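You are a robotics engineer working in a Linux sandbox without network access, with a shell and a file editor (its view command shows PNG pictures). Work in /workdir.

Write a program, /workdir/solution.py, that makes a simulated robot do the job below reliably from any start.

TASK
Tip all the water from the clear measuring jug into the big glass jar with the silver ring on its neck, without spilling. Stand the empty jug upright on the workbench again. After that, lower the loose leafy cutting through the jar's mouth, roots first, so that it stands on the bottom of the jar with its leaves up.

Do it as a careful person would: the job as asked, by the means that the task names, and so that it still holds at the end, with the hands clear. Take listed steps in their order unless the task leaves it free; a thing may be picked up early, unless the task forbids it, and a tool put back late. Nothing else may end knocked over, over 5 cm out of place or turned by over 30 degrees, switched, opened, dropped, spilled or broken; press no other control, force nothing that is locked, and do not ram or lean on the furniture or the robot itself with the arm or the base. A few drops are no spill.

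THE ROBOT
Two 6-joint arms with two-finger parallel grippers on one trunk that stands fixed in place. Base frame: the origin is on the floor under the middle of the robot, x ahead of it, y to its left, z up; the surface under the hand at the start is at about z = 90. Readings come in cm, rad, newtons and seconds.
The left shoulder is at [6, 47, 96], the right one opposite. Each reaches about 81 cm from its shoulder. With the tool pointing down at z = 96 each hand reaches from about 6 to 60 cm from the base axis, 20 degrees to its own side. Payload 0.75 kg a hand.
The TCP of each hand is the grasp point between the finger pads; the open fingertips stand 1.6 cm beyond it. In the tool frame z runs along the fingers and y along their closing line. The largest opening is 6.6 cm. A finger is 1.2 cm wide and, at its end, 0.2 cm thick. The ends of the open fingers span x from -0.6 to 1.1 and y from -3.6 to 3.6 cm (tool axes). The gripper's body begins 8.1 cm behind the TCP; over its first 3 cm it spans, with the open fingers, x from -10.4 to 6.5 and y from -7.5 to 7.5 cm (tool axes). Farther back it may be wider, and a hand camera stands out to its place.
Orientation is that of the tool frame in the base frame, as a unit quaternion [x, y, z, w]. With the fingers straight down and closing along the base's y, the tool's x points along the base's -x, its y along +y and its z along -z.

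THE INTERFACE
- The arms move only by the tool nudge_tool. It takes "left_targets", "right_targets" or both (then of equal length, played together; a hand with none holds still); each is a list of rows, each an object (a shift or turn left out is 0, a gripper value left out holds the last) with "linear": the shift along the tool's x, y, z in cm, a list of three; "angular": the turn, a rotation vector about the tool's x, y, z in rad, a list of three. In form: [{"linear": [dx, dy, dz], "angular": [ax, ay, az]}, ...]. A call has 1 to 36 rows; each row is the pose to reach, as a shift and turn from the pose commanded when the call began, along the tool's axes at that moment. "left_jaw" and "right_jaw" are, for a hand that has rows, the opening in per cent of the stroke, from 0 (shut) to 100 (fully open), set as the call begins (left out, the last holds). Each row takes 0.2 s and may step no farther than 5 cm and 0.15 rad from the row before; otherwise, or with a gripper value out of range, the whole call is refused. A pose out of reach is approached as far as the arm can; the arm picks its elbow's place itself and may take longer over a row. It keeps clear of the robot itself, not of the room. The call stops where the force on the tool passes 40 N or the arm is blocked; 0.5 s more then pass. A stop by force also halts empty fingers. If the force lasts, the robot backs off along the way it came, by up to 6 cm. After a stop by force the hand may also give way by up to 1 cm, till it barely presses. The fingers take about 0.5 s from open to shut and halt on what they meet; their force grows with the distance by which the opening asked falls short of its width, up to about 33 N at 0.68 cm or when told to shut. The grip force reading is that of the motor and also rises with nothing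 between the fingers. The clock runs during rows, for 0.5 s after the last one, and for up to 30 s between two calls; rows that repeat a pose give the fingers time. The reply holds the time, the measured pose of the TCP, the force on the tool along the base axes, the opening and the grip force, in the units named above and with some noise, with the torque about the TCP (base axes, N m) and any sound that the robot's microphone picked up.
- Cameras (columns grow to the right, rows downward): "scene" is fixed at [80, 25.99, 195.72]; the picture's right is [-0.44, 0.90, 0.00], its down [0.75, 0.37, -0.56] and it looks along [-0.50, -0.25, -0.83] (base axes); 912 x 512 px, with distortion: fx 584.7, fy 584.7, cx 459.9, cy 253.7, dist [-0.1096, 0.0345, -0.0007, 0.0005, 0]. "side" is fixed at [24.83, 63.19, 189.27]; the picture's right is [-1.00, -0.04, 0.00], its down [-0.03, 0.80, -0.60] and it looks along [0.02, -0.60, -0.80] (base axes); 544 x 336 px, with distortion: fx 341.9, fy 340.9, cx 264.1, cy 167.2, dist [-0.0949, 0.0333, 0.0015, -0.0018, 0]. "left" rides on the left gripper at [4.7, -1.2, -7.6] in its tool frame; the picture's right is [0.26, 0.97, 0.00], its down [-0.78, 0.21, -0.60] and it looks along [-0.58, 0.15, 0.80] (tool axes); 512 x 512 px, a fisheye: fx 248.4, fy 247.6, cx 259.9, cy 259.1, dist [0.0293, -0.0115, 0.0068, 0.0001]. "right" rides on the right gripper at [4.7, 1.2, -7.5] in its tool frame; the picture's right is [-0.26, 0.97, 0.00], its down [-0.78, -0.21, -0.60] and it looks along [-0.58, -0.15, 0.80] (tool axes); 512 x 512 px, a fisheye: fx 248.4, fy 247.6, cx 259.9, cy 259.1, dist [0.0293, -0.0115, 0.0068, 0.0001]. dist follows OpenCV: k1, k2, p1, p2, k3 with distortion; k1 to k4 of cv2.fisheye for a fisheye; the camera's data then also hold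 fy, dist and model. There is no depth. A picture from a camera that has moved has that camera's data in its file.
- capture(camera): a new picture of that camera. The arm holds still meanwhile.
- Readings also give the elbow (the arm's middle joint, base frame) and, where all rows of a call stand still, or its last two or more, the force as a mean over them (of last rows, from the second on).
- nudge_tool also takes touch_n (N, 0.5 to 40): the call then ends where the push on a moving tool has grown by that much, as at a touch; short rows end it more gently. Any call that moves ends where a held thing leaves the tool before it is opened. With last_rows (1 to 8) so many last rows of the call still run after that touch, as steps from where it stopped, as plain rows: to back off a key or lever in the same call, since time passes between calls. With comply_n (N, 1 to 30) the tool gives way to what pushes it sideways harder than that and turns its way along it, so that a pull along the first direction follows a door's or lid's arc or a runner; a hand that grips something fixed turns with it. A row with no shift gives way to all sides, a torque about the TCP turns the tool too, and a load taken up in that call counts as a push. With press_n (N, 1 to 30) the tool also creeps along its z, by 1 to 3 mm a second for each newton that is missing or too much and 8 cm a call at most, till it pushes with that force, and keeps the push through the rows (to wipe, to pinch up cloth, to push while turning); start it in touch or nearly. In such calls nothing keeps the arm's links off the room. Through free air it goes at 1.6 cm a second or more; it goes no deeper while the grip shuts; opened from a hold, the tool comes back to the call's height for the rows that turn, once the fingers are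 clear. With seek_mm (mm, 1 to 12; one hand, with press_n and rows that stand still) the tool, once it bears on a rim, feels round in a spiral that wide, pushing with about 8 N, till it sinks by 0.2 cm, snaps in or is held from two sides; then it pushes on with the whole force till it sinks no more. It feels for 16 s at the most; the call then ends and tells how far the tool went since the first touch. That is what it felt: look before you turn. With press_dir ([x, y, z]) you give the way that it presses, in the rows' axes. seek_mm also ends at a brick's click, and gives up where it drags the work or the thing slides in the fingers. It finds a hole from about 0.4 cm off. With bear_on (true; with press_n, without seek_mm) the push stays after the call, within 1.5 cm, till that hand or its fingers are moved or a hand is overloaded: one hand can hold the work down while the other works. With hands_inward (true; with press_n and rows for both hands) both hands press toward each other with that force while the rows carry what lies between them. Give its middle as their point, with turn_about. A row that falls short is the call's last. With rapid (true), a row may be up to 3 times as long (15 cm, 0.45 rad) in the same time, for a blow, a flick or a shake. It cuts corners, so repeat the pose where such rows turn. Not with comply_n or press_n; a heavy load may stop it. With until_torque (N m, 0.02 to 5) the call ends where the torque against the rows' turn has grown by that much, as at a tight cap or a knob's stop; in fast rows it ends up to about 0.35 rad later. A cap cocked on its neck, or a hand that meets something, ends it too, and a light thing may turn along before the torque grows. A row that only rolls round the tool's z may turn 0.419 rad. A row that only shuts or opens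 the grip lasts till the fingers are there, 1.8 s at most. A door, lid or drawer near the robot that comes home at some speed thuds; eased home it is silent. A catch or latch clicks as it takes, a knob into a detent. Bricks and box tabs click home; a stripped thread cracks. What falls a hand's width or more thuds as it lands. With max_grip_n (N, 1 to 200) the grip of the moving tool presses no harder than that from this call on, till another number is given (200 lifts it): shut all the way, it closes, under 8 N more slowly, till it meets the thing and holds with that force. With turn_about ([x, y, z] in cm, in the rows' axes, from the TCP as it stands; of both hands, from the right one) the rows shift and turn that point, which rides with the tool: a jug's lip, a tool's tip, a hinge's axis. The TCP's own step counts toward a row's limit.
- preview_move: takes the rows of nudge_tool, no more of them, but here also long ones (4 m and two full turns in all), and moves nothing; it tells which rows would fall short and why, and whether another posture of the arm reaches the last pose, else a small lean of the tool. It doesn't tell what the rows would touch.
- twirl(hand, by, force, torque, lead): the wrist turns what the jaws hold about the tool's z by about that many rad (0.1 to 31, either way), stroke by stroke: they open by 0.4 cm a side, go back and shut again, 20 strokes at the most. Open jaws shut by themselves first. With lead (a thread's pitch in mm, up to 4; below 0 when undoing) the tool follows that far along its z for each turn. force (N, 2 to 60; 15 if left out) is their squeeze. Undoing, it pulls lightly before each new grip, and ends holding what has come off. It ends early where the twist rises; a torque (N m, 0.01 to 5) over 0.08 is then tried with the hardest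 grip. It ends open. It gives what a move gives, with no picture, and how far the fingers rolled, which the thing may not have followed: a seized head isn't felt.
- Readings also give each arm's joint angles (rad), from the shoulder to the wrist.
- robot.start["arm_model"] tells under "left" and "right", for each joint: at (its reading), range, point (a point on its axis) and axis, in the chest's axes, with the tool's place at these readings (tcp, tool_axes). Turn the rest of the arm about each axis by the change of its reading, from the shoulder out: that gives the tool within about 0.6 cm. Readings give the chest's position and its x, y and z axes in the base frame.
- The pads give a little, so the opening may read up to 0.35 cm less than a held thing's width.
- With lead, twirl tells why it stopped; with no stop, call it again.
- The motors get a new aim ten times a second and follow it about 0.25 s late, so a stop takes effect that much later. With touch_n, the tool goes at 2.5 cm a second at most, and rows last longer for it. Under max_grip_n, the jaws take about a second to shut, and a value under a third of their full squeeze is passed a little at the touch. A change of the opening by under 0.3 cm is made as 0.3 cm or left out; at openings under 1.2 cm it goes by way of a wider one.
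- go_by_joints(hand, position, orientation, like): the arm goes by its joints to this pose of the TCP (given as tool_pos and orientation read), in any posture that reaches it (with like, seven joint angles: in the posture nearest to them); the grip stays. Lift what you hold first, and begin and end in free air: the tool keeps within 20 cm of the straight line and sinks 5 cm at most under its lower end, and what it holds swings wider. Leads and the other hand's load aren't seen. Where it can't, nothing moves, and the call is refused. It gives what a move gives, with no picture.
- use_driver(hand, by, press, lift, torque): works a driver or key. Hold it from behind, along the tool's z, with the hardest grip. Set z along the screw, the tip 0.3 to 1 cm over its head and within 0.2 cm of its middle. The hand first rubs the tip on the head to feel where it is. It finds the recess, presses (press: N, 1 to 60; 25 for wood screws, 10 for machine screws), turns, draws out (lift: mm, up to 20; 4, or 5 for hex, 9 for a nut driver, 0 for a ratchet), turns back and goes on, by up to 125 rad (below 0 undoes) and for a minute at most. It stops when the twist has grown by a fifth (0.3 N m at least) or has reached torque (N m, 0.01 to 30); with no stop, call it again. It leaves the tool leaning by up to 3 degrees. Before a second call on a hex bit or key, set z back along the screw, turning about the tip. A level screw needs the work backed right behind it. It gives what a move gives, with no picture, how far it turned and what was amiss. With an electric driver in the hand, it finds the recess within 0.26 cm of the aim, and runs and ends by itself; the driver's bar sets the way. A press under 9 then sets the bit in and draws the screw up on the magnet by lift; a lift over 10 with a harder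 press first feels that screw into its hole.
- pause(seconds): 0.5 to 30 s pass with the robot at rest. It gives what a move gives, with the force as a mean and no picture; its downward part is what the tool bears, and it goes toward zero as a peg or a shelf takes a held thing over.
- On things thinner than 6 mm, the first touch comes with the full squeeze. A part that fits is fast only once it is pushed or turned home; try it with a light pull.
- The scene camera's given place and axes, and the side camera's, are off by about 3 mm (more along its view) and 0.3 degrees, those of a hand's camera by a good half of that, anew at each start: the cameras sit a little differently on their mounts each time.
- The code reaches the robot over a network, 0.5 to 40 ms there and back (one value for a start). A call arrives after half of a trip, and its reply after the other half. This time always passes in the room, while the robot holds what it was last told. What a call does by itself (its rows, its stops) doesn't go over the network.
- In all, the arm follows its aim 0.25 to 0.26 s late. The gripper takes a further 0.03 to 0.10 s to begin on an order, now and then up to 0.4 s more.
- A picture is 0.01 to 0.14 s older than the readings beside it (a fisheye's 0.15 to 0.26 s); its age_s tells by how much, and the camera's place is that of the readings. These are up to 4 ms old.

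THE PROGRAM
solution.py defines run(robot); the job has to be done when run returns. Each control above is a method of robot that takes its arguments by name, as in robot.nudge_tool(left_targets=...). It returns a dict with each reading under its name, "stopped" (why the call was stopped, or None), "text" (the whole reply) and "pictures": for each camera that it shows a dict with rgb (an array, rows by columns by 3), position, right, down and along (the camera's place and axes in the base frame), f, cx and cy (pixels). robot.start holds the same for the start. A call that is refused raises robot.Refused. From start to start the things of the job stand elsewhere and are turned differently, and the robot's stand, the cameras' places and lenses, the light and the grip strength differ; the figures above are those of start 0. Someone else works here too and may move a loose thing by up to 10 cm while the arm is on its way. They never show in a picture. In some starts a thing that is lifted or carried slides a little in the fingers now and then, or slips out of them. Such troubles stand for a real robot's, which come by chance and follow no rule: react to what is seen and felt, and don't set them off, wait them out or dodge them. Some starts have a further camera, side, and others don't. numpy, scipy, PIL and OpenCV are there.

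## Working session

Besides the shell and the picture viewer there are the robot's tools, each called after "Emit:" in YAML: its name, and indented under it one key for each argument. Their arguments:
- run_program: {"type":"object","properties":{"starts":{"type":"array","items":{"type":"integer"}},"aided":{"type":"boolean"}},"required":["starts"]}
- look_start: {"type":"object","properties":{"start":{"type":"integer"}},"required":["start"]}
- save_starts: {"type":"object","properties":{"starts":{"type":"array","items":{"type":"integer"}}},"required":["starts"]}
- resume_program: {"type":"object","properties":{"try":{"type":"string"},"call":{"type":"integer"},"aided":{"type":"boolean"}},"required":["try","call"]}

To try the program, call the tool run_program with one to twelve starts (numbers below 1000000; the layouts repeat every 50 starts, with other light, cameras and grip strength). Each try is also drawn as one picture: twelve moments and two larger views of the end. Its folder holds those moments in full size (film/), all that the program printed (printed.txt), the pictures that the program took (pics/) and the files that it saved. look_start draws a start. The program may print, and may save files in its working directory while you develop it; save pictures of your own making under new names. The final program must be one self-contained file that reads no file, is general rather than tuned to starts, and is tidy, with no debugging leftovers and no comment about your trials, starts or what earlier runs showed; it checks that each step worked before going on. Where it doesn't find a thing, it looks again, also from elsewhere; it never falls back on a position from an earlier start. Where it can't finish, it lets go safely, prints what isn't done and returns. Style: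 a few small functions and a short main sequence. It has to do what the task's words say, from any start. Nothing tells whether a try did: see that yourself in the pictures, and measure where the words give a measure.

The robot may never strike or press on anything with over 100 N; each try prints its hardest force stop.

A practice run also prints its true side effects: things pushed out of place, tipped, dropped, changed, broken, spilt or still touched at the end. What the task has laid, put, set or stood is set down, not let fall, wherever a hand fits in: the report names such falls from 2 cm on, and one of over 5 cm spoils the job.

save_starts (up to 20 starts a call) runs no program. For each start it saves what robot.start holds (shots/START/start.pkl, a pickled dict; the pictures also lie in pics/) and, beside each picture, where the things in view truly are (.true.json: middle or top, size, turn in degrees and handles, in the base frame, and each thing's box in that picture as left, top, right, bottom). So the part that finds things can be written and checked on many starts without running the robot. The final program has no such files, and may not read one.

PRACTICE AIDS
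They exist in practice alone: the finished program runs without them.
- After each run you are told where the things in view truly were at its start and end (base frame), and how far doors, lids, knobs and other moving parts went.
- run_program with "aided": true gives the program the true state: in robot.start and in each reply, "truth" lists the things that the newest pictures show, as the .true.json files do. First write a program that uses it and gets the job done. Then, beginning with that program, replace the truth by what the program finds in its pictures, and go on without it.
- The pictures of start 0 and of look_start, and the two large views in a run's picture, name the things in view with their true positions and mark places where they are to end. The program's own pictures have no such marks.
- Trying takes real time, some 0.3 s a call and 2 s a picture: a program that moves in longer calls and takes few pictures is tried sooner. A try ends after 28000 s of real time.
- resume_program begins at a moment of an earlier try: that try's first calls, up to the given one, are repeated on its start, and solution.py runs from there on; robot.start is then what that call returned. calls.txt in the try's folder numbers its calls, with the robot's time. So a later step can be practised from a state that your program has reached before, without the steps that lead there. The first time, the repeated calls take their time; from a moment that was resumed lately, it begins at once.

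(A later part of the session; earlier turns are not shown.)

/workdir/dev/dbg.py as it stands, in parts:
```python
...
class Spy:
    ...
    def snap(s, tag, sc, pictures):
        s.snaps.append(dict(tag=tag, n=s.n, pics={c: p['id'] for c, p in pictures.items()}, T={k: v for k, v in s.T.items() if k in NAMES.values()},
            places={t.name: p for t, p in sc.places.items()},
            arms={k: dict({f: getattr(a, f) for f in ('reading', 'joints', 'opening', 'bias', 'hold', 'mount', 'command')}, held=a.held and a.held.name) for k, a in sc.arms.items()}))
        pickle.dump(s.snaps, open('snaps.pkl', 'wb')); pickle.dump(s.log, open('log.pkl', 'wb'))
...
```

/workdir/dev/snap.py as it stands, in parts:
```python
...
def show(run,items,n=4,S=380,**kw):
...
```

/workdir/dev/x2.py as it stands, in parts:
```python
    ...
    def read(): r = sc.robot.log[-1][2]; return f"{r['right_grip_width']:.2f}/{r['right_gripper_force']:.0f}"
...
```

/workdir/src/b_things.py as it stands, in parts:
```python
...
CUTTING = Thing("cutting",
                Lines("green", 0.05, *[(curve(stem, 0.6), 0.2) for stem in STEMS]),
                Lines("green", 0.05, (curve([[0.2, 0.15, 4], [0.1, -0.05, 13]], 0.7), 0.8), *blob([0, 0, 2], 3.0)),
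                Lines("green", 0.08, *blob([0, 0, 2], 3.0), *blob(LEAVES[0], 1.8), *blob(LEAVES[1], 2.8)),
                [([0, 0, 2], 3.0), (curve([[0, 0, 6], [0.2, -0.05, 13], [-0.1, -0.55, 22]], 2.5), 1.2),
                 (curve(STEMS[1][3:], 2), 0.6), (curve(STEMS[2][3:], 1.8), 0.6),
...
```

Emit:
run_program:
  starts: [150,153,155,158,162,165,168]
  aided: true

```text
start 150: the program ran to its end; ended at 378 s after 243 calls; force stops 4, the hardest at 49 N; side effects: mason ring is still touched; big cutting is still touched; picture: runs/042_start150/film.png
truly, at the start (base frame, cm): measuring jug middle [28.3, 35.7, 97.2], turned 92.0 degrees; big mason jar middle [38.8, 9.8, 98.7], turned 108.0 degrees; workbench top top [58.5, -18.0, 90.0], turned -90.0 degrees; pothos cutting middle [30.7, -32.5, 103.9], turned 47.0 degrees; mason jar top [38.8, 9.8, 90.4], turned 108.0 degrees; bottle opener middle [35.5, 60.4, 90.6], turned -146.0 degrees; 4 mm heat-shrink tube middle [50.8, 57.6, 90.7], turned -90.0 degrees; 4 mm heat-shrink tube middle [51.0, 57.4, 90.4], turned -90.0 degrees; key ring middle [38.7, 62.5, 90.3], turned to -0.5 degrees (shut -5.0, open 150.0); 4 mm heat-shrink tube middle [51.0, 58.1, 90.7], turned -90.0 degrees; 4 mm heat-shrink tube middle [51.1, 58.5, 90.7], turned -90.0 degrees; 4 mm heat-shrink tube middle [51.0, 58.9, 90.7], turned -90.0 degrees; 4 mm heat-shrink tube middle [51.1, 59.3, 90.7], turned -90.0 degrees; 4 mm heat-shrink tube middle [51.0, 59.7, 90.7], turned -90.0 degrees; 9 mm heat-shrink tube middle [56.2, 57.9, 90.6], turned -90.0 degrees; 9 mm heat-shrink tube middle [56.1, 58.9, 90.6], turned -90.0 degrees
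truly, at the end (base frame, cm): measuring jug middle [28.3, 35.7, 97.2], turned 92.0 degrees; big mason jar middle [38.8, 9.5, 98.7], turned 106.0 degrees; workbench top top [58.5, -18.0, 90.0], turned -90.0 degrees; pothos cutting middle [37.0, 4.6, 107.3], turned 51.0 degrees; mason jar top [38.8, 9.5, 90.4], turned 106.0 degrees; jar ring middle [38.8, 9.5, 106.6], turned 106.0 degrees; red battery lead middle [59.8, 12.6, 100.0]; black battery lead middle [60.3, 12.5, 100.3]; pack C yellow plug middle [60.0, 16.8, 101.0], turned 5.0 degrees; wire offcut middle [53.8, 9.3, 90.1], turned -110.0 degrees; balance lead middle [61.0, 12.3, 97.9]; pack C white balance plug middle [61.0, 14.8, 97.8], turned 0.0 degrees; battery pack middle [60.0, 10.0, 93.7], turned -90.0 degrees; clockwise orange propeller middle [56.2, -0.6, 90.4], turned -90.0 degrees; pack checker middle [56.2, 20.0, 91.3], turned -90.0 degrees; second drone motor middle [51.7, -8.7, 91.9], turned to -0.0 degrees (shut 0.0, open 360.0)
truly, parts that move: key ring turns from -5 (shut) to 150 (open) degrees: -0.5 at the start, -0.5 to -0.5 on the way, -0.5 at the end; second drone motor turns from 0 (shut) to 360 (open) degrees: -0 at the start, -0 to -0 on the way, -0 at the end; second drone motor turns from 0 (shut) to 360 (open) degrees: -0 at the start, -0 to -0 on the way, -0 at the end; second drone motor turns from 0 (shut) to 360 (open) degrees: -0 at the start, -0 to -0 on the way, -0 at the end; second drone motor turns from 0 (shut) to 360 (open) degrees: -0 at the start, -0 to -0 on the way, -0 at the end; kitchen scale tare button slides from 0 (shut) to 2 (open) mm: -0 at the start, -0 to -0 on the way, -0 at the end
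plant: dropped on purpose
plant: the left arm was stopped: stopped in row 11 (left hand): the force on the tool passed its limit at 40 N (the readings are from after the stop); the commanded pose is now the measured one
let go: the left arm was stopped: stopped in row 10 (left hand): the force on the tool passed its limit at 40 N (the readings are from after the stop); the commanded pose is now the measured one
let go: the left arm was stopped: stopped in row 6 (left hand): the force on the tool passed its limit at 46 N (the readings are from after the stop); the commanded pose is now the measured one
let go: the left arm was stopped: stopped in row 5 (left hand): the force on the tool passed its limit at 49 N (the readings are from after the stop); the commanded pose is now the measured one
Not done: plant

start 153: the program ran to its end; ended at 463 s after 159 calls; force stops 0; side effects: big cutting is still touched; picture: runs/042_start153/film.png
truly, at the start (base frame, cm): measuring jug middle [30.6, 19.7, 97.2], turned -82.0 degrees; big mason jar middle [40.7, -2.7, 98.7], turned -111.0 degrees; workbench top top [58.5, -23.0, 90.0], turned -90.0 degrees; pothos cutting middle [33.5, -18.7, 103.9], turned -19.0 degrees; mason jar top [40.7, -2.7, 90.4], turned -111.0 degrees; bottle opener middle [35.5, 55.4, 90.6], turned -146.0 degrees; key ring middle [38.7, 57.5, 90.3], turned to -0.5 degrees (shut -5.0, open 150.0); case clip middle [47.8, 57.1, 91.3], turned to -0.0 degrees (shut 0.0, open 90.0); pliers middle [51.4, -49.1, 90.8], turned -90.0 degrees; second drone motor middle [51.7, -31.2, 91.9], turned to -0.0 degrees (shut 0.0, open 360.0); 9 mm heat-shrink tube middle [56.2, 52.9, 90.6], turned -90.0 degrees; 9 mm heat-shrink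 tube middle [56.1, 53.9, 90.6], turned -90.0 degrees; 9 mm heat-shrink tube middle [56.1, 54.9, 90.6], turned -90.0 degrees; 9 mm heat-shrink tube middle [56.2, 55.9, 90.6], turned -90.0 degrees; 9 mm heat-shrink tube middle [56.2, 56.9, 90.6], turned -90.0 degrees; 9 mm heat-shrink tube middle [56.2, 57.9, 90.6], turned -90.0 degrees
truly, at the end (base frame, cm): measuring jug middle [30.6, 19.7, 97.2], turned -82.0 degrees; big mason jar middle [40.7, -2.7, 98.7], turned -111.0 degrees; workbench top top [58.5, -23.0, 90.0], turned -90.0 degrees; pothos cutting middle [21.4, -25.0, 89.9], turned -55.0 degrees; mason jar top [40.7, -2.7, 90.4], turned -111.0 degrees; bottle opener middle [35.5, 55.4, 90.6], turned -146.0 degrees; key ring middle [38.7, 57.5, 90.3], turned to -0.5 degrees (shut -5.0, open 150.0); jar ring middle [40.7, -2.7, 106.6], turned -111.0 degrees; second drone motor middle [51.7, -31.2, 91.9], turned to -0.0 degrees (shut 0.0, open 360.0)
truly, parts that move: key ring turns from -5 (shut) to 150 (open) degrees: -0.5 at the start, -0.5 to -0.5 on the way, -0.5 at the end; case clip turns from 0 (shut) to 90 (open) degrees: -0 at the start, -0 to -0 on the way, -0 at the end; second drone motor turns from 0 (shut) to 360 (open) degrees: -0 at the start, -0 to -0 on the way, -0 at the end; second drone motor turns from 0 (shut) to 360 (open) degrees: -0 at the start, -0 to -0 on the way, -0 at the end; second drone motor turns from 0 (shut) to 360 (open) degrees: -0 at the start, -0 to -0 on the way, -0 at the end; second drone motor turns from 0 (shut) to 360 (open) degrees: -0 at the start, -0 to -0 on the way, -0 at the end; second drone motor turns from 0 (shut) to 360 (open) degrees: -0 at the start, -0 to -0 on the way, -0 at the end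; kitchen scale tare button slides from 0 (shut) to 2 (open) mm: -0 at the start, -0 to -0 on the way, -0 at the end
plant: dropped on purpose
plant: the cutting is not to be found
plant: the cutting is not to be found
plant: the cutting is not to be found
plant: the cutting is not to be found
Not done: plant

start 155: the program ran to its end; ended at 282 s after 177 calls; force stops 0; side effects: none; picture: runs/042_start155/film.png
truly, at the start (base frame, cm): measuring jug middle [37.0, 26.3, 97.2], turned 170.0 degrees; big mason jar middle [31.6, 1.7, 98.7], turned 30.0 degrees; workbench top top [58.5, -23.0, 90.0], turned -90.0 degrees; pothos cutting middle [29.4, -25.8, 103.9], turned 139.0 degrees; mason jar top [31.6, 1.7, 90.4], turned 30.0 degrees; bottle opener middle [35.5, 55.4, 90.6], turned -146.0 degrees; key ring middle [38.7, 57.5, 90.3], turned to -0.5 degrees (shut -5.0, open 150.0); case clip middle [47.8, 57.1, 91.3], turned to -0.0 degrees (shut 0.0, open 90.0); pliers middle [51.4, -49.1, 90.8], turned -90.0 degrees; second drone motor middle [51.7, -31.2, 91.9], turned to -0.0 degrees (shut 0.0, open 360.0); 9 mm heat-shrink tube middle [56.2, 52.9, 90.6], turned -90.0 degrees; 9 mm heat-shrink tube middle [56.1, 53.9, 90.6], turned -90.0 degrees; 9 mm heat-shrink tube middle [56.1, 54.9, 90.6], turned -90.0 degrees; 9 mm heat-shrink tube middle [56.2, 55.9, 90.6], turned -90.0 degrees; 9 mm heat-shrink tube middle [56.2, 56.9, 90.6], turned -90.0 degrees; 9 mm heat-shrink tube middle [56.2, 57.9, 90.6], turned -90.0 degrees
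truly, at the end (base frame, cm): measuring jug middle [37.0, 26.3, 97.2], turned 170.0 degrees; big mason jar middle [31.6, 1.7, 98.7], turned 30.0 degrees; workbench top top [58.5, -23.0, 90.0], turned -90.0 degrees; pothos cutting middle [36.9, 1.6, 104.3], turned 160.0 degrees; mason jar top [31.6, 1.7, 90.4], turned 30.0 degrees; bottle opener middle [35.5, 55.4, 90.6], turned -146.0 degrees; jar ring middle [31.6, 1.7, 106.6], turned 30.0 degrees; second drone motor middle [51.7, -31.2, 91.9], turned to -0.0 degrees (shut 0.0, open 360.0); pliers middle [51.4, -49.1, 90.8], turned -90.0 degrees
truly, parts that move: key ring turns from -5 (shut) to 150 (open) degrees: -0.5 at the start, -0.5 to -0.5 on the way, -0.5 at the end; case clip turns from 0 (shut) to 90 (open) degrees: -0 at the start, -0 to -0 on the way, -0 at the end; second drone motor turns from 0 (shut) to 360 (open) degrees: -0 at the start, -0 to -0 on the way, -0 at the end; second drone motor turns from 0 (shut) to 360 (open) degrees: -0 at the start, -0 to -0 on the way, -0 at the end; second drone motor turns from 0 (shut) to 360 (open) degrees: -0 at the start, -0 to -0 on the way, -0 at the end
plant: dropped on purpose

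start 158: the program ran to its end; ended at 466 s after 155 calls; force stops 0; side effects: big cutting is still touched; big cutting was dropped, not set down; picture: runs/042_start158/film.png
truly, at the start (base frame, cm): measuring jug middle [32.1, 33.5, 97.2], turned -158.0 degrees; big mason jar middle [28.5, -8.6, 98.7], turned -115.0 degrees; workbench top top [58.5, -18.0, 90.0], turned -90.0 degrees; pothos cutting middle [33.1, -26.1, 103.9], turned 77.0 degrees; mason jar top [28.5, -8.6, 90.4], turned -115.0 degrees; bottle opener middle [35.5, 60.4, 90.6], turned -146.0 degrees; pliers middle [51.4, -44.1, 90.8], turned -90.0 degrees; case clip middle [47.8, 62.1, 91.3], turned to -0.0 degrees (shut 0.0, open 90.0); kitchen scale tare button middle [53.9, 31.5, 91.9], slid to -0.0 (shut 0.0, open 0.2); sponge middle [58.0, -53.5, 91.6]; 9 mm heat-shrink tube middle [56.2, 57.9, 90.6], turned -90.0 degrees; 9 mm heat-shrink tube middle [56.1, 58.9, 90.6], turned -90.0 degrees; second drone motor middle [51.7, -26.2, 91.9], turned to -0.0 degrees (shut 0.0, open 360.0); 9 mm heat-shrink tube middle [56.1, 59.9, 90.6], turned -90.0 degrees; 9 mm heat-shrink tube middle [56.2, 60.9, 90.6], turned -90.0 degrees; 9 mm heat-shrink tube middle [56.2, 61.9, 90.6], turned -90.0 degrees
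truly, at the end (base frame, cm): measuring jug middle [32.1, 33.5, 97.2], turned -158.0 degrees; big mason jar middle [28.5, -8.6, 98.7], turned -115.0 degrees; workbench top top [58.5, -18.0, 90.0], turned -90.0 degrees; pothos cutting middle [22.7, -35.1, 92.5], turned 154.0 degrees; mason jar top [28.5, -8.6, 90.4], turned -115.0 degrees; jar ring middle [28.5, -8.6, 106.6], turned -115.0 degrees; bottle opener middle [35.5, 60.4, 90.6], turned -146.0 degrees; pliers middle [51.4, -44.1, 90.8], turned -90.0 degrees
truly, parts that move: case clip turns from 0 (shut) to 90 (open) degrees: -0 at the start, -0 to -0 on the way, -0 at the end; kitchen scale tare button slides from 0 (shut) to 2 (open) mm: -0 at the start, -0 to -0 on the way, -0 at the end; second drone motor turns from 0 (shut) to 360 (open) degrees: -0 at the start, -0 to -0 on the way, -0 at the end; second drone motor turns from 0 (shut) to 360 (open) degrees: -0 at the start, -0 to -0 on the way, -0 at the end; second drone motor turns from 0 (shut) to 360 (open) degrees: -0 at the start, -0 to -0 on the way, -0 at the end; second drone motor turns from 0 (shut) to 360 (open) degrees: -0 at the start, -0 to -0 on the way, -0 at the end; second drone motor turns from 0 (shut) to 360 (open) degrees: -0 at the start, -0 to -0 on the way, -0 at the end
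plant: dropped on purpose
plant: the cutting is not to be found
plant: the cutting is not where it was
plant: the cutting is not to be found
plant: the cutting is not to be found
Not done: plant

start 162: the program ran to its end; ended at 319 s after 205 calls; force stops 0; side effects: none; picture: runs/042_start162/film.png
truly, at the start (base frame, cm): measuring jug middle [42.5, 22.6, 97.2], turned 180.0 degrees; big mason jar middle [44.3, -1.6, 98.7], turned 67.0 degrees; workbench top top [63.5, -23.0, 90.0], turned -90.0 degrees; pothos cutting middle [35.8, -22.3, 103.9], turned -53.0 degrees; mason jar top [44.3, -1.6, 90.4], turned 67.0 degrees; bottle opener middle [40.5, 55.4, 90.6], turned -146.0 degrees; case clip middle [52.8, 57.1, 91.3], turned to -0.0 degrees (shut 0.0, open 90.0); pliers middle [56.4, -49.1, 90.8], turned -90.0 degrees; second drone motor middle [56.7, -31.2, 91.9], turned to -0.0 degrees (shut 0.0, open 360.0); 9 mm heat-shrink tube middle [61.2, 52.9, 90.6], turned -90.0 degrees; 9 mm heat-shrink tube middle [61.1, 53.9, 90.6], turned -90.0 degrees; 9 mm heat-shrink tube middle [61.1, 54.9, 90.6], turned -90.0 degrees; 9 mm heat-shrink tube middle [61.2, 55.9, 90.6], turned -90.0 degrees; 9 mm heat-shrink tube middle [61.2, 56.9, 90.6], turned -90.0 degrees; 9 mm heat-shrink tube middle [61.2, 57.9, 90.6], turned -90.0 degrees; 9 mm heat-shrink tube middle [61.1, 59.6, 90.6], turned -90.0 degrees
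truly, at the end (base frame, cm): measuring jug middle [42.5, 22.6, 97.2], turned 180.0 degrees; big mason jar middle [44.3, -1.6, 98.7], turned 67.0 degrees; workbench top top [63.5, -23.0, 90.0], turned -90.0 degrees; pothos cutting middle [40.3, 1.4, 104.3], turned -64.0 degrees; mason jar top [44.3, -1.6, 90.4], turned 67.0 degrees; bottle opener middle [40.5, 55.4, 90.6], turned -146.0 degrees
truly, parts that move: case clip turns from 0 (shut) to 90 (open) degrees: -0 at the start, -0 to -0 on the way, -0 at the end; second drone motor turns from 0 (shut) to 360 (open) degrees: -0 at the start, -0 to -0 on the way, -0 at the end; second drone motor turns from 0 (shut) to 360 (open) degrees: -0 at the start, -0 to -0 on the way, -0 at the end; second drone motor turns from 0 (shut) to 360 (open) degrees: -0 at the start, -0 to -0 on the way, -0 at the end; second drone motor turns from 0 (shut) to 360 (open) degrees: -0 at the start, -0 to -0 on the way, -0 at the end; second drone motor turns from 0 (shut) to 360 (open) degrees: -0 at the start, -0 to -0 on the way, -0 at the end
plant: dropped on purpose

start 165: the program ran to its end; ended at 475 s after 173 calls; force stops 0; side effects: big cutting on the floor; picture: runs/042_start165/film.png
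truly, at the start (base frame, cm): measuring jug middle [40.6, 24.0, 97.2], turned 14.0 degrees; big mason jar middle [39.3, 2.3, 98.7], turned 54.0 degrees; workbench top top [68.5, -18.0, 90.0], turned -90.0 degrees; pothos cutting middle [44.9, -11.9, 103.9], turned -179.0 degrees; mason jar top [39.3, 2.3, 90.4], turned 54.0 degrees; bottle opener middle [45.5, 60.4, 90.6], turned -146.0 degrees; pliers middle [61.4, -44.1, 90.8], turned -90.0 degrees; case clip middle [57.8, 62.1, 91.3], turned to -0.0 degrees (shut 0.0, open 90.0); 4 mm heat-shrink tube middle [60.8, 57.6, 90.7], turned -90.0 degrees; 4 mm heat-shrink tube middle [61.0, 58.1, 90.7], turned -90.0 degrees; 4 mm heat-shrink tube middle [61.1, 58.5, 90.7], turned -90.0 degrees; 4 mm heat-shrink tube middle [61.0, 58.9, 90.7], turned -90.0 degrees; 4 mm heat-shrink tube middle [61.1, 59.3, 90.7], turned -90.0 degrees; 4 mm heat-shrink tube middle [61.0, 59.7, 90.7], turned -90.0 degrees; 4 mm heat-shrink tube middle [60.9, 60.1, 90.7], turned -89.0 degrees; 4 mm heat-shrink tube middle [60.8, 60.5, 90.7], turned -90.0 degrees
truly, at the end (base frame, cm): measuring jug middle [40.6, 24.0, 97.2], turned 14.0 degrees; big mason jar middle [39.3, 2.4, 98.7], turned 54.0 degrees; workbench top top [68.5, -18.0, 90.0], turned -90.0 degrees; pothos cutting middle [0.3, -56.6, 2.2], turned 77.0 degrees; mason jar top [39.3, 2.4, 90.4], turned 54.0 degrees; jar ring middle [39.3, 2.4, 106.6], turned 54.0 degrees
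truly, parts that move: case clip turns from 0 (shut) to 90 (open) degrees: -0 at the start, -0 to -0 on the way, -0 at the end; second drone motor turns from 0 (shut) to 360 (open) degrees: -0 at the start, -0 to -0 on the way, -0 at the end; second drone motor turns from 0 (shut) to 360 (open) degrees: -0 at the start, -0 to -0 on the way, -0 at the end; second drone motor turns from 0 (shut) to 360 (open) degrees: -0 at the start, -0 to -0 on the way, -0 at the end
plant: dropped on purpose
plant: the cutting is not to be found
plant: the cutting is not to be found
plant: the cutting is not to be found
plant: the cutting is not to be found
Not done: plant

start 168: the program ran to its end; ended at 480 s after 168 calls; force stops 0; side effects: big cutting is still touched; picture: runs/042_start168/film.png
truly, at the start (base frame, cm): measuring jug middle [42.4, 29.6, 97.2], turned 80.0 degrees; big mason jar middle [31.1, 5.2, 98.7], turned 48.0 degrees; workbench top top [58.5, -18.0, 90.0], turned -90.0 degrees; pothos cutting middle [35.0, -17.5, 103.9], turned -119.0 degrees; mason jar top [31.1, 5.2, 90.4], turned 48.0 degrees; bottle opener middle [35.5, 60.4, 90.6], turned -146.0 degrees; key ring middle [38.7, 62.5, 90.3], turned to -0.5 degrees (shut -5.0, open 150.0); pliers middle [51.4, -44.1, 90.8], turned -90.0 degrees; case clip middle [47.8, 62.1, 91.3], turned to -0.0 degrees (shut 0.0, open 90.0); kitchen scale tare button middle [53.9, 31.5, 91.9], slid to -0.0 (shut 0.0, open 0.2); sponge middle [58.0, -53.5, 91.6]; 9 mm heat-shrink tube middle [56.2, 57.9, 90.6], turned -90.0 degrees; 9 mm heat-shrink tube middle [56.1, 58.9, 90.6], turned -90.0 degrees; second drone motor middle [51.7, -26.2, 91.9], turned to -0.0 degrees (shut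 0.0, open 360.0); 9 mm heat-shrink tube middle [56.1, 59.9, 90.6], turned -90.0 degrees; 9 mm heat-shrink tube middle [56.2, 60.9, 90.6], turned -90.0 degrees
truly, at the end (base frame, cm): measuring jug middle [42.4, 29.6, 97.2], turned 80.0 degrees; big mason jar middle [31.1, 5.2, 98.7], turned 48.0 degrees; workbench top top [58.5, -18.0, 90.0], turned -90.0 degrees; pothos cutting middle [9.6, -12.4, 86.1], turned -107.0 degrees; mason jar top [31.1, 5.2, 90.4], turned 48.0 degrees; jar ring middle [31.1, 5.2, 106.6], turned 48.0 degrees; bottle opener middle [35.5, 60.4, 90.6], turned -146.0 degrees; pliers middle [51.4, -44.1, 90.8], turned -90.0 degrees
truly, parts that move: key ring turns from -5 (shut) to 150 (open) degrees: -0.5 at the start, -0.5 to -0.5 on the way, -0.5 at the end; case clip turns from 0 (shut) to 90 (open) degrees: -0 at the start, -0 to -0 on the way, -0 at the end; kitchen scale tare button slides from 0 (shut) to 2 (open) mm: -0 at the start, -0 to -0 on the way, -0 at the end; second drone motor turns from 0 (shut) to 360 (open) degrees: -0 at the start, -0 to -0 on the way, -0 at the end; second drone motor turns from 0 (shut) to 360 (open) degrees: -0 at the start, -0 to -0 on the way, -0 at the end; second drone motor turns from 0 (shut) to 360 (open) degrees: -0 at the start, -0 to -0 on the way, -0 at the end; second drone motor turns from 0 (shut) to 360 (open) degrees: -0 at the start, -0 to -0 on the way, -0 at the end; second drone motor turns from 0 (shut) to 360 (open) degrees: -0 at the start, -0 to -0 on the way, -0 at the end
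plant: dropped on purpose
plant: the cutting is not to be found
plant: the cutting is not to be found
plant: the cutting is not to be found
plant: the cutting is not to be found
Not done: plant
```

```bash
cd /workdir && for s in 153 165 168 158; do echo == $s; awk '/DROP/{f=1} f' runs/042_start$s/log.txt | head -14 | cut -c1-230; done
```

```text
== 153
  !! DROP at [ 39.04 -11.36 109.43] -51.69082636176032 jar [40.86 -3.15]
  !! call 52 nudge_tool plant>fetch>fetch ['heard: thud']
8 n57 t111 let_go jar/s:1.00*1.0 jar/l:1.00*1.0 cut/s:0.15*1.0 cut/l:0.09*0.8 cut/r:0.13*0.5 ev 0.0 | tilt 100 true [ -9.96 -31.38   6.71] err [ 8.46 23.16 12.96] was [ 8.35 23.11 12.93] rot [ 4. 99.  0.] w 6.6 b 
  release cutting est z 19.63 true -9.299999999999997 tilt 101 Fz [-4.7, -2.8, -0.8, -0.5, -0.5]
9 n69 t129 let_go jar/s:1.00*1.0 jar/l:1.00*1.0 ev 3.9 | err [ 0.07 -0.41  0.01 -2.42] jar [ 0.07 -0.41] b [0.  0.  1.  1.7 0.8 3.4]
9 n69 t129 let_go jar/s:1.00*1.0 jar/l:1.00*1.0 jug/s:0.87*0.8 jug/l:0.73*0.3 jug/r:0.95*0.3 ev 2.0 | err [ 0.55 -0.1  -0.03  0.31] jar [-0.01 -0.48] b [0.1 0.  1.  1.3 0.7 3.8] [-0.  -0.1  0.1  2.3  0.5  2.4]
10 n75 t158 plant>survey jar/s:1.00*1.0 jar/l:1.00*1.0 jar/r:0.60*0.9 ev 4.8 | err [ 0.23 -0.12  0.02 -3.83] jar [ 0.23 -0.12] b [0.1 0.3 0.7 0.5 2.4 1.3] [-0.3 -0.1  0.1  2.3 -2.7  2.7]
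13 n91 t203 let_go jar/s:1.00*1.0 jar/l:1.00*0.5 jar/r:0.95*0.7 ev 4.2 | err [ 0.2  -0.83 -0.   -4.04] jar [ 0.2  -0.83] b [-0.4  0.5  0.5 -1.3  0.1  0.1] [-0.3  0.3  0.1 -0.3 -2.1  0.6]
13 n91 t203 let_go jar/s:1.00*1.0 jar/l:1.00*0.5 jar/r:0.94*0.8 jug/s:0.86*0.8 jug/l:0.64*1.0 jug/r:0.91*1.0 ev 4.1 | err [ 0.73 -0.05 -0.05  0.2 ] jar [ 0.04 -0.64] b [-0.6  0.6  0.5 -1.9  0.2  1.6] [-0.3  0.3 -0.  -0.9 -2.   1.1
14 n97 t236 plant>survey jar/s:1.00*1.0 jar/l:1.00*1.0 jar/r:0.63*1.0 ev 5.0 | err [ 0.1  -0.2   0.03 -0.26] jar [ 0.1 -0.2] b [-0.1  0.2  0.4  0.4  2.7  1.4] [-0.4  0.1  0.1  0.4 -3.3  4. ]
17 n113 t278 let_go jar/s:1.00*1.0 jar/l:1.00*0.6 jar/r:0.96*0.8 ev 4.3 | err [ 0.23 -0.84 -0.   -0.43] jar [ 0.23 -0.84] b [-0.5  0.5  0.3 -1.4  0.4  0. ] [-0.3  0.3  0.1 -0.6 -2.2  1.3]
17 n113 t278 let_go jar/s:1.00*1.0 jar/l:1.00*0.5 jar/r:0.94*0.7 jug/s:0.86*0.8 jug/l:0.73*1.0 jug/r:0.88*1.0 ev 4.1 | err [ 0.7  -0.09 -0.05  0.34] jar [-0.   -0.66] b [-0.7  0.6  0.4 -1.9  0.4  1.6] [-0.3  0.3  0.  -1.1 -2.   1.
18 n119 t313 plant>survey jar/s:1.00*1.0 jar/l:0.99*1.0 jar/r:0.71*0.9 ev 4.9 | err [ 0.58 -0.7   0.02  0.07] jar [ 0.58 -0.7 ] b [-0.3  0.2  0.4  0.2  2.7  1.1] [-0.2  0.1  0.1  0.4 -3.1  4.7]
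21 n135 t351 let_go jar/s:1.00*1.0 jar/l:1.00*0.6 jar/r:0.97*0.8 ev 4.4 | err [ 0.23 -0.92 -0.   -0.02] jar [ 0.23 -0.92] b [-0.6  0.4  0.2 -1.2  0.5  0.2] [-0.3  0.3  0.1 -0.5 -2.3  1.4]
== 165
  !! DROP at [ 39.67  -7.14 110.72] -173.77047176912737 jar [39.36  1.7 ]
8 n56 t110 let_go jar/s:1.00*1.0 jar/l:1.00*1.0 cut/s:0.88*1.0 cut/l:0.95*0.9 cut/r:0.97*0.3 ev 3.5 | tilt 2 true [-1.57 -5.67 20.47] err [-0.02  0.13 -0.16] was [ 1.73 -2.81  0.23] rot [-0. -0. -1.] w 6.6 b [-0.2 -0.4 -0.2  2.8 -
8 n56 t110 let_go jar/s:1.00*1.0 jar/l:1.00*1.0 cut/s:0.88*1.0 cut/l:0.96*0.9 cut/r:1.00*0.3 ev 3.6 | tilt 2 true [-1.59 -5.69 20.48] err [-0.04  0.18 -0.18] was [-0.03  0.18 -0.18] rot [ 0.  0. -2.] w 6.6 b [-0.1 -0.4 -0.2  2.  -
  !! moved 57 big mason jar [39.3, 2.3, 98.7] 54.0 -> [39.3, 4.2, 99.3] 53.0 tilt 12
  !! moved 58 big mason jar [39.3, 4.2, 99.3] 53.0 -> [39.3, 2.4, 98.7] 54.0 tilt 0
  !! call 58 nudge_tool let_go>put_back ['heard: thud']
9 n62 t122 let_go>put_back jar/s:1.00*1.0 jar/l:1.00*1.0 cut/s:0.05*1.0 cut/l:0.05*0.9 cut/r:0.08*0.3 ev 0.0 | tilt 96 true [-50.01 -49.78 -84.4 ] err [51.1  34.06 86.16] was [51.11 33.93 86.18] rot [66. 70. -0.] w 6.6 b 
  release cutting est z -0.01 true -96.7 tilt 97 Fz [5.2, 1.4, 2.5, 2.4, 4.7, -0.1, 5.3, 6.1, 5.6, 4.7]
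10 n82 t145 let_go jar/s:1.00*1.0 jar/l:1.00*1.0 ev 4.0 | err [-0.01 -1.    0.01 -1.17] jar [-0.01 -1.  ] b [ 0.2  0.9 -0.  -4.2  2.6  0.4]
11 n89 t178 plant>survey jar/s:1.00*1.0 jar/l:1.00*1.0 jar/r:0.70*0.7 ev 4.8 | err [-0.19 -0.65  0.   -2.25] jar [-0.19 -0.65] b [-0.6  0.7 -0.1 -2.6 -0.7  0.5] [ 0.3 -0.3 -0.1  1.   2.1  0.1]
14 n105 t223 let_go jar/s:1.00*1.0 jar/l:1.00*1.0 jar/r:1.00*0.4 ev 4.7 | err [-0.19 -0.74  0.   -2.26] jar [-0.19 -0.74] b [-0.9 -0.3 -0.   1.7 -2.3  1.3] [-0.1 -0.3 -0.1  1.5  0.3  1.5]
14 n105 t223 let_go jar/s:1.00*1.0 jar/l:1.00*1.0 jar/r:1.00*0.5 jug/s:0.88*1.0 jug/l:0.83*1.0 jug/r:0.98*0.6 ev 3.6 | err [-0.01 -0.55 -0.03 -0.74] jar [-0.12 -0.64] b [-0.9 -0.5 -0.2  1.8 -2.1 -0.8] [-0.  -0.4 -0.   1.3  0.1  1.
15 n111 t256 plant>survey jar/s:1.00*1.0 jar/l:1.00*1.0 jar/r:0.75*0.9 ev 5.2 | err [-0.26 -0.46  0.01 -1.25] jar [-0.26 -0.46] b [-0.7  0.4 -0.1 -2.  -0.7 -0.8] [ 0.2 -0.3  0.   0.7  1.8  0.3]
18 n127 t299 let_go jar/s:1.00*1.0 jar/l:1.00*1.0 jar/r:1.00*0.5 ev 4.8 | err [-0.18 -0.71  0.01 -1.43] jar [-0.18 -0.71] b [-0.9 -0.4 -0.   1.7 -2.2  0.9] [-0.1 -0.4 -0.   1.3  0.2  1.8]
== 168
  !! DROP at [ 33.02 -16.25  96.4 ] -121.6939841093416 jar [31.27  5.33]
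8 n54 t104 let_go jar/s:1.00*1.0 jar/l:0.99*1.0 jar/r:0.31*0.8 cut/s:0.87*0.8 cut/l:0.87*0.9 cut/r:1.00*0.4 ev 2.7 | tilt 2 true [ -1.63 -21.28   4.56] err [-2.48 -0.51  0.19] was [ 3.42 -0.03  2.03] rot [-4. -4. -5.] w 6.6 b [-0.
8 n54 t104 let_go jar/s:1.00*1.0 jar/l:0.99*1.0 jar/r:0.46*0.8 cut/s:0.78*0.8 cut/l:0.89*0.9 cut/r:0.98*0.4 ev 2.8 | tilt 2 true [ -1.62 -21.31   4.57] err [-2.21 -0.65 -0.02] was [-2.54 -0.66  0.19] rot [-4. -3. -9.] w 6.6 b [-0.
9 n60 t115 let_go>put_back jar/s:1.00*1.0 jar/l:0.98*1.0 jar/r:0.39*0.8 cut/s:0.95*0.8 cut/l:0.47*1.0 cut/r:0.25*0.4 ev 1.5 | tilt 5 true [  3.36 -29.52   2.38] err [ 0.22 -0.23 -1.52] was [0.03 2.23 0.44] rot [ -0.  -0. -26.] w 6
9 n60 t115 let_go>put_back jar/s:1.00*1.0 jar/l:0.98*1.0 jar/r:0.09*0.8 cut/s:0.96*0.8 cut/l:0.50*1.0 cut/r:0.32*0.4 ev 1.5 | tilt 5 true [  3.31 -29.52   2.37] err [ 0.19 -0.46 -1.83] was [ 0.27 -0.23 -1.54] rot [  0.  -1. -26.] 
  release cutting est z -0.32 true 1.0 tilt 2 Fz [-2.7, 5.3, 5.8, 4.9, 5.8, 5.6, 4.2, 3.9]
  !! moved 67 pothos cutting [33.3, -17.6, 105.3] -106.0 -> [34.8, -17.5, 105.6] -106.0 tilt 4
  !! moved 68 pothos cutting [34.8, -17.5, 105.6] -106.0 -> [33.7, -17.4, 105.9] -106.0 tilt 11
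  !! moved 69 pothos cutting [33.7, -17.4, 105.9] -106.0 -> [33.9, -17.9, 105.9] -105.0 tilt 9
  !! moved 70 pothos cutting [33.9, -17.9, 105.9] -105.0 -> [35.1, -18.9, 105.5] -105.0 tilt 2
  !! moved 71 pothos cutting [35.1, -18.9, 105.5] -105.0 -> [35.6, -20.3, 106.0] -105.0 tilt 4
  !! moved 72 pothos cutting [35.6, -20.3, 106.0] -105.0 -> [34.8, -21.3, 106.1] -104.0 tilt 3
  !! moved 73 pothos cutting [34.8, -21.3, 106.1] -104.0 -> [33.5, -22.5, 106.1] -104.0 tilt 7
  !! moved 74 pothos cutting [33.5, -22.5, 106.1] -104.0 -> [33.5, -23.9, 106.7] -102.0 tilt 5
== 158
  !! DROP at [ 30.67 -18.53 109.85] 91.71284557361172 jar [28.82 -8.73]
  !! call 49 nudge_tool plant>fetch>fetch ['heard: thud']
8 n54 t108 let_go jar/s:1.00*1.0 jar/l:1.00*1.0 cut/s:0.13*1.0 cut/l:0.30*0.7 cut/r:0.05*0.6 ev 0.0 | tilt 86 true [ -0.32 -39.42  -2.88] err [ 2.03 29.57 22.73] was [ 2.1  29.66 22.76] rot [ 32. -79.   0.] w 6.55 b 
  release cutting est z 19.88 true -6.200000000000003 tilt 87 Fz [-3.4, -2.2, -15.1, -1.6, -1.8]
  !! moved 61 pothos cutting [22.5, -35.2, 92.9] 149.0 -> [22.2, -35.1, 92.6] 152.0 tilt 93
9 n66 t124 let_go jar/s:1.00*1.0 jar/l:1.00*1.0 ev 4.0 | err [ 0.36 -0.14  0.    0.01] jar [ 0.36 -0.14] b [-0.5  0.5 -0.  -3.  -1.4 -1.1]
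10 n72 t156 plant>survey jar/s:1.00*1.0 jar/l:1.00*1.0 jar/r:0.00*0.2 ev 3.9 | err [ 0.57  0.2   0.   -0.04] jar [0.57 0.2 ] b [-0.9  0.2 -0.1 -1.1 -2.8 -0.5]
13 n88 t201 let_go jar/s:1.00*1.0 jar/l:1.00*1.0 jar/r:1.00*1.0 ev 6.0 | err [ 0.12 -0.26  0.01 -0.6 ] jar [ 0.12 -0.26] b [-0.5 -0.8 -0.   3.3 -1.   1.8] [-0.6  0.   0.4 -0.1 -1.2  1.2]
13 n88 t201 let_go jar/s:1.00*1.0 jar/l:1.00*1.0 jar/r:1.00*1.0 jug/s:0.82*0.8 jug/l:0.88*0.9 jug/r:0.75*1.0 ev 3.6 | err [-0.15  0.3  -0.    0.16] jar [ 0.32 -0.24] b [-0.2 -1.1 -0.2  3.1 -0.5 -0.3] [-0.7  0.   0.5  0.  -1.2  2.2
13 n88 t201 let_go jar/s:1.00*1.0 jar/l:1.00*1.0 jar/r:1.00*1.0 cut/s:0.82*0.9 cut/l:0.06*1.0 cut/r:0.45*0.3 ev 1.2 | err [ 1.63 -8.71  5.96 82.53] jar [-0.19 -0.28] b [-0.3 -1.1 -0.1  3.3 -0.7  1.3] [-0.8 -0.1  0.5 -0.6 -0.8 -1.8
14 n94 t238 plant>survey jar/s:1.00*1.0 jar/l:1.00*1.0 ev 3.9 | err [0.26 0.39 0.   0.55] jar [0.26 0.39] b [-0.7 -0.2 -0.2 -0.6 -2.7 -0.9]
14 n94 t238 plant>survey jar/s:1.00*1.0 jar/l:1.00*1.0 cut/s:0.81*0.9 cut/l:0.18*1.0 cut/r:0.52*0.7 ev 1.5 | err [ 0.66 -9.82  5.98 82.35] jar [ 0.88 -0.25] b [-0.9  0.1 -0.2 -1.3 -2.8 -0.8] [ -2.    0.2  -0.    3.1  -7.6 -13.4]
  plan cutting 1.0 ('right', array([ 0.67, -0.08, 21.37]), 22, -125)
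15 n100 t258 plant>fetch>fetch>grip jar/s:1.00*1.0 jar/l:0.93*1.0 jar/r:0.52*0.8 cut/s:0.77*0.9 cut/l:0.30*1.0 cut/r:0.30*0.6 ev 1.0 | err [ 1.2  -9.86  6.1  81.97] jar [0.48 0.05] b [-0.9  0.2 -0.2 -1.2 -2.8 -0.3] [ 0.2 -0.2  0.1
```

```bash
cd /workdir && awk '/DROP/{f=1} f' runs/042_start150/log.txt | cut -c1-250
```

```text
  !! DROP at [ 28.78 -10.83  96.24] 54.151357528661165 jar [38.89  9.65]
13 n101 t184 let_go jar/s:1.00*1.0 jar/r:1.00*1.0 cut/s:1.00*0.6 cut/l:1.00*0.2 cut/r:0.80*0.3 ev 1.4 | tilt 0 true [-10.25 -19.59  -0.  ] err [-0.1  -0.13 -0.14] was [ 0.34 -0.54  6.38] rot [-0.  0.  0.] w 6.59 b [-0.1 -0.3 -0.3 -0.   0.1 -3.3]
13 n101 t184 let_go jar/s:1.00*1.0 jar/r:1.00*1.0 cut/s:0.99*0.7 cut/l:1.00*0.2 cut/r:0.81*0.3 ev 1.4 | tilt 0 true [-10.25 -19.59  -0.  ] err [-0.13 -0.28 -0.08] was [-0.07 -0.07 -0.13] rot [-1.  1. -0.] w 6.59 b [-0.1 -0.3 -0.3  0.  -0.1 -3.6]
  release cutting est z -0.07 true 0.0 tilt 0 Fz [-6.0, -3.9, -3.0, 3.4, 3.1, 2.9]
14 n113 t199 let_go jar/s:1.00*1.0 jar/r:1.00*1.0 ev 4.0 | err [-0.1  -0.4   0.01  0.22] jar [-0.1 -0.4] b [-1.3  0.3  0.3  0.4 -5.   1.2]
14 n113 t199 let_go jar/s:1.00*1.0 jar/r:1.00*1.0 jug/s:0.88*0.7 jug/r:0.75*1.0 ev 2.1 | err [ 0.03  0.21 -0.04 -0.51] jar [-0.3 -0.1] b [-1.2  0.3  0.3  0.7 -4.7  1.6]
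14 n113 t199 let_go jar/s:1.00*1.0 jar/r:1.00*1.0 cut/s:0.98*1.0 cut/l:1.00*0.4 cut/r:0.89*0.3 ev 2.3 | err [-0.24 -0.08 -0.   -0.27] jar [-0.05 -0.2 ] b [-0.1 -0.4 -0.3  0.5 -0.1 -2.5] [-1.3  0.3  0.3  0.5 -4.8  1.1]
15 n120 t235 plant>survey jar/s:1.00*1.0 jar/l:1.00*0.9 jar/r:0.58*1.0 ev 4.6 | err [ 0.12 -0.23  0.01  0.21] jar [ 0.12 -0.23] b [-0.4 -0.2 -0.3 -0.2 -1.4 -2.1] [ 0.6  0.5  0.4 -0.9  4.4  3.4]
15 n120 t235 plant>survey jar/s:1.00*1.0 jar/l:1.00*1.0 jar/r:0.57*1.0 cut/s:0.99*1.0 cut/r:1.00*1.0 ev 2.9 | err [-0.29  0.27  0.01  0.59] jar [-0.25 -0.2 ] b [-0.2 -0.2 -0.3 -0.3 -1.5 -1.3] [ 0.8  0.3  0.4 -2.   4.1  3.4]
  plan cutting 0.81 ('left', array([ 0.54,  0.14, 21.21]), 12, 58)
16 n126 t256 plant>fetch>fetch>grip jar/s:1.00*1.0 jar/r:0.56*0.6 cut/s:0.93*0.4 cut/l:0.99*0.7 cut/r:1.00*1.0 ev 3.1 | err [-0.19  0.28 -0.    0.44] jar [-0.2  -0.06] b [-0.2 -0.  -0.1 -0.8 -1.3 -2.5] [ 0.8  0.2  0.4 -2.   4.   3.6]
17 n132 t261 plant>fetch>fetch>grip jar/s:1.00*1.0 jar/r:0.74*0.5 cut/s:0.86*0.3 cut/l:1.00*0.6 cut/r:1.00*1.0 ev 2.8 | err [-0.25  0.16 -0.    0.24] jar [-0.21 -0.17] b [-0.3  0.  -0.1 -1.  -1.3 -2.5] [ 0.9  0.2  0.4 -2.   4.1  3.6]
18 n137 t264 plant>fetch>fetch>grip jar/s:1.00*1.0 jar/r:0.81*0.4 cut/s:0.83*0.2 cut/l:1.00*0.6 cut/r:1.00*1.0 ev 2.6 | err [-0.28  0.05 -0.    0.15] jar [-0.17 -0.25] b [-0.3  0.  -0.1 -1.  -1.2 -2.6] [ 0.9  0.2  0.4 -2.   4.1  3.7]
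19 n143 t269 plant>fetch>fetch>grip jar/s:1.00*1.0 jar/r:0.78*0.4 cut/s:1.00*0.2 cut/l:1.00*0.6 cut/r:1.00*1.0 ev 2.5 | err [-0.32  0.05 -0.01  0.3 ] jar [-0.15 -0.32] b [-0.3 -0.  -0.2 -0.8 -1.2 -2.4] [ 0.9  0.2  0.4 -2.1  4.3  3.6]
20 n151 t277 plant>fetch>fetch jar/s:1.00*1.0 jar/r:0.64*0.8 cut/s:1.00*0.1 cut/l:0.94*0.5 cut/r:1.00*1.0 ev 2.3 | tilt 2 true [-11.09 -19.88   6.24] err [ 0.05  0.17 -0.06] was [ 0.42  0.51 -0.03] rot [ 0. -0.  0.] w 0.14 b [-0.4 -0.  -0.3 -0.7 -1.4
  plan cutting 0.98 ('left', array([ 0.34,  0.01, 21.2 ]), 13, 58)
21 n157 t287 plant>fetch>fetch jar/s:1.00*1.0 jar/r:0.00*0.1 cut/s:1.00*0.1 cut/l:0.96*0.5 cut/r:0.95*0.5 ev 1.6 | tilt 1 true [-10.64 -19.78   6.95] err [ 0.43 -0.4  -0.22] was [-0.22 -0.19 -0.23] rot [-1.  0. -0.] w 0.14 b [-0.4 -0.1 -0.3 -0.6 -1.6
22 n162 t294 plant>fetch>fetch jar/s:1.00*1.0 jar/r:0.85*1.0 cut/s:0.00*0.1 cut/l:0.97*0.5 cut/r:1.00*1.0 ev 2.3 | tilt 2 true [-5.86 -9.2  21.36] err [ 0.17  0.74 -0.15] was [ 0.79  0.24 -0.17] rot [-0. -1. -0.] w 0.14 b [-0.3 -0.3 -0.6  0.5 -1.5 -1
23 n167 t298 plant>fetch>fetch jar/s:0.84*0.5 jar/r:0.83*1.0 cut/s:0.21*0.4 cut/l:0.96*0.5 cut/r:0.99*1.0 ev 2.2 | tilt 2 true [ 0.03 -0.81 19.71] err [ 0.23  0.46 -0.05] was [ 0.16  0.63 -0.05] rot [-1. -1. -1.] w 0.14 b [-0.4 -0.2 -0.6  0.5 -1.6 -1
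24 n171 t300 plant jar/s:0.84*0.5 jar/r:0.84*1.0 cut/s:0.42*0.3 cut/l:0.96*0.5 cut/r:0.98*1.0 ev 2.4 | tilt 2 true [-0.03 -0.6  19.78] err [ 0.22  0.2  -0.18] was [ 0.38  0.11 -0.14] rot [-0. -0. -0.] w 0.14 b [-0.3 -0.2 -0.6  0.4 -1.3 -1.6]
25 n178 t305 plant jar/s:0.98*0.6 jar/r:0.92*1.0 cut/s:0.71*0.5 cut/l:0.92*0.5 cut/r:0.99*1.0 ev 2.6 | tilt 1 true [-0.14 -0.05 19.36] err [ 1.29  1.48 -0.58] was [ 0.03  0.7  -0.22] rot [-1. -2.  1.] w 0.14 b [-0.   0.2 -0.5 -1.1 -0.3  0.6]
26 n185 t311 plant jar/s:1.00*0.6 jar/r:0.93*1.0 cut/s:0.41*0.3 cut/l:0.95*0.5 cut/r:0.99*1.0 ev 2.2 | tilt 4 true [-2.07 -1.7  18.92] err [ 0.92  0.99 -0.4 ] was [ 1.46  1.22 -0.52] rot [-1. -2.  1.] w 0.14 b [-0.1  0.2 -0.5 -1.1 -0.5 -0.8]
27 n191 t315 plant jar/s:0.94*0.5 jar/r:0.92*1.0 cut/s:0.70*0.4 cut/l:0.99*0.5 cut/r:0.99*1.0 ev 2.6 | tilt 2 true [-0.06 -0.59 17.63] err [ 0.85  1.2  -0.79] was [ 0.13  0.77 -0.5 ] rot [0. 0. 1.] w 0.14 b [ 0.2  0.4 -0.5 -1.7  0.2  0.5]
28 n196 t319 plant jar/s:0.85*0.7 jar/r:0.81*1.0 cut/s:0.57*0.4 cut/l:0.97*0.5 cut/r:0.99*1.0 ev 2.5 | tilt 2 true [-0.28 -0.64 20.68] err [ 0.85  1.34 -0.68] was [ 0.8   1.76 -0.76] rot [-0. -0.  1.] w 0.14 b [ 0.1  0.5 -0.5 -1.9 -0.2 -0. ]
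29 n203 t324 plant jar/s:0.91*0.7 jar/r:0.91*1.0 cut/s:0.54*0.4 cut/l:0.97*0.5 cut/r:0.99*1.0 ev 2.5 | tilt 3 true [-1.11 -0.92 19.54] err [ 1.25  0.86 -1.06] was [ 1.11  0.79 -0.88] rot [-2.  2.  1.] w 0.14 b [ 0.2  0.6 -0.5 -2.   0.1  0.1]
30 n210 t329 plant jar/s:0.91*0.7 jar/r:0.94*1.0 cut/s:0.74*0.4 cut/l:0.99*0.5 cut/r:0.99*1.0 ev 2.6 | tilt 3 true [-1.86 -1.36 18.99] err [ 1.7   1.55 -1.05] was [ 1.79  1.46 -0.83] rot [-2. -1.  1.] w 0.14 b [ 0.4  0.7 -0.5 -2.2  0.5 -0.4]
31 n216 t333 plant jar/s:1.00*0.7 jar/r:0.88*1.0 cut/s:0.71*0.4 cut/l:0.97*0.5 cut/r:1.00*1.0 ev 2.6 | tilt 2 true [-1.04 -1.86 17.59] err [ 0.95  1.82 -1.06] was [ 0.98  1.87 -0.89] rot [ 2. -1.  0.] w 0.14 b [ 0.5  0.7 -0.5 -2.   0.7 -0.6]
32 n221 t337 plant jar/s:1.00*0.4 jar/r:0.85*1.0 cut/s:0.79*0.3 cut/l:0.97*0.5 cut/r:0.99*1.0 ev 2.6 | tilt 3 true [-1.86 -1.81 17.56] err [ 0.48  0.58 -0.55] was [ 1.67  0.57 -1.47] rot [ 0. -0. -0.] w 0.14 b [ 0.2  0.4 -0.6 -0.8  0.1 -2.2]
  !! call 222 nudge_tool plant ['stopped in row 11 (left hand): the force on the tool passed its limit at 40 N (the readings are from after the stop); the commanded pose is now the measured one']
  !! moved 223 big mason jar [38.8, 9.8, 98.7] 108.0 -> [37.9, 8.9, 99.1] 106.0 tilt 7
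  !! call 223 nudge_tool let_go>put_back ['stopped in row 10 (left hand): the force on the tool passed its limit at 40 N (the readings are from after the stop); the commanded pose is now the measured one']
  !! moved 224 big mason jar [37.9, 8.9, 99.1] 106.0 -> [38.7, 9.6, 98.7] 106.0 tilt 0
33 n228 t346 let_go>put_back jar/s:0.00*0.2 jar/l:0.92*0.6 jar/r:0.91*1.0 cut/s:0.96*0.5 cut/l:0.84*0.4 cut/r:0.90*0.9 ev 2.2 | tilt 2 true [-1.25 -0.68  9.28] err [ 0.07  0.27 -0.58] was [ 1.12  0.44 -5.3 ] rot [-0. -0. -1.] w 0.0 b [-0.1  0.  -0.3 
  !! call 233 nudge_tool let_go>put_back ['stopped in row 6 (left hand): the force on the tool passed its limit at 46 N (the readings are from after the stop); the commanded pose is now the measured one']
34 n238 t364 let_go>put_back jar/s:1.00*0.6 jar/l:0.11*0.8 jar/r:0.82*0.8 cut/s:0.97*0.5 cut/l:0.39*0.3 cut/r:0.85*0.9 ev 2.0 | tilt 2 true [-0.45  0.5   3.27] err [-0.16 -0.24 -0.22] was [-0.12 -0.28 -0.58] rot [-0.  1. -0.] w 0.0 b [-0.2 -0.1 -0.2 
  !! call 243 nudge_tool let_go>put_back ['stopped in row 5 (left hand): the force on the tool passed its limit at 49 N (the readings are from after the stop); the commanded pose is now the measured one']
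end 243 t 377.8 real 611 [([28.3, 35.7, 97.2], 92.0, 0), ([38.8, 9.5, 98.7], 106.0, 0), ([37.0, 4.6, 107.3], 51.0, 0)]
```

```bash
cd /workdir && echo >> src/f_scene.py && cat > dev/t150.py <<'E'
exec(open('/workdir/dev/snap.py').read())
show('042_start150',[(24,CUTTING,'srl'),(25,CUTTING,'srl'),(30,CUTTING,'srl')],n=3,S=480)
E
python dev/t150.py; grep -h "plan cutting" runs/03[2-9]*/log.txt runs/040*/log.txt | awk '{print $4}' | sort | uniq -c;  grep -l "plan cutting.*left" runs/03[2-9]*/log.txt runs/040*/log.txt
```

```text
     15 ('left',
     78 ('right',
runs/032_start69/log.txt
runs/034_start78/log.txt
runs/038_start32/log.txt
runs/039_start119/log.txt
runs/039_start121/log.txt
runs/040_start128/log.txt
runs/040_start129/log.txt
```

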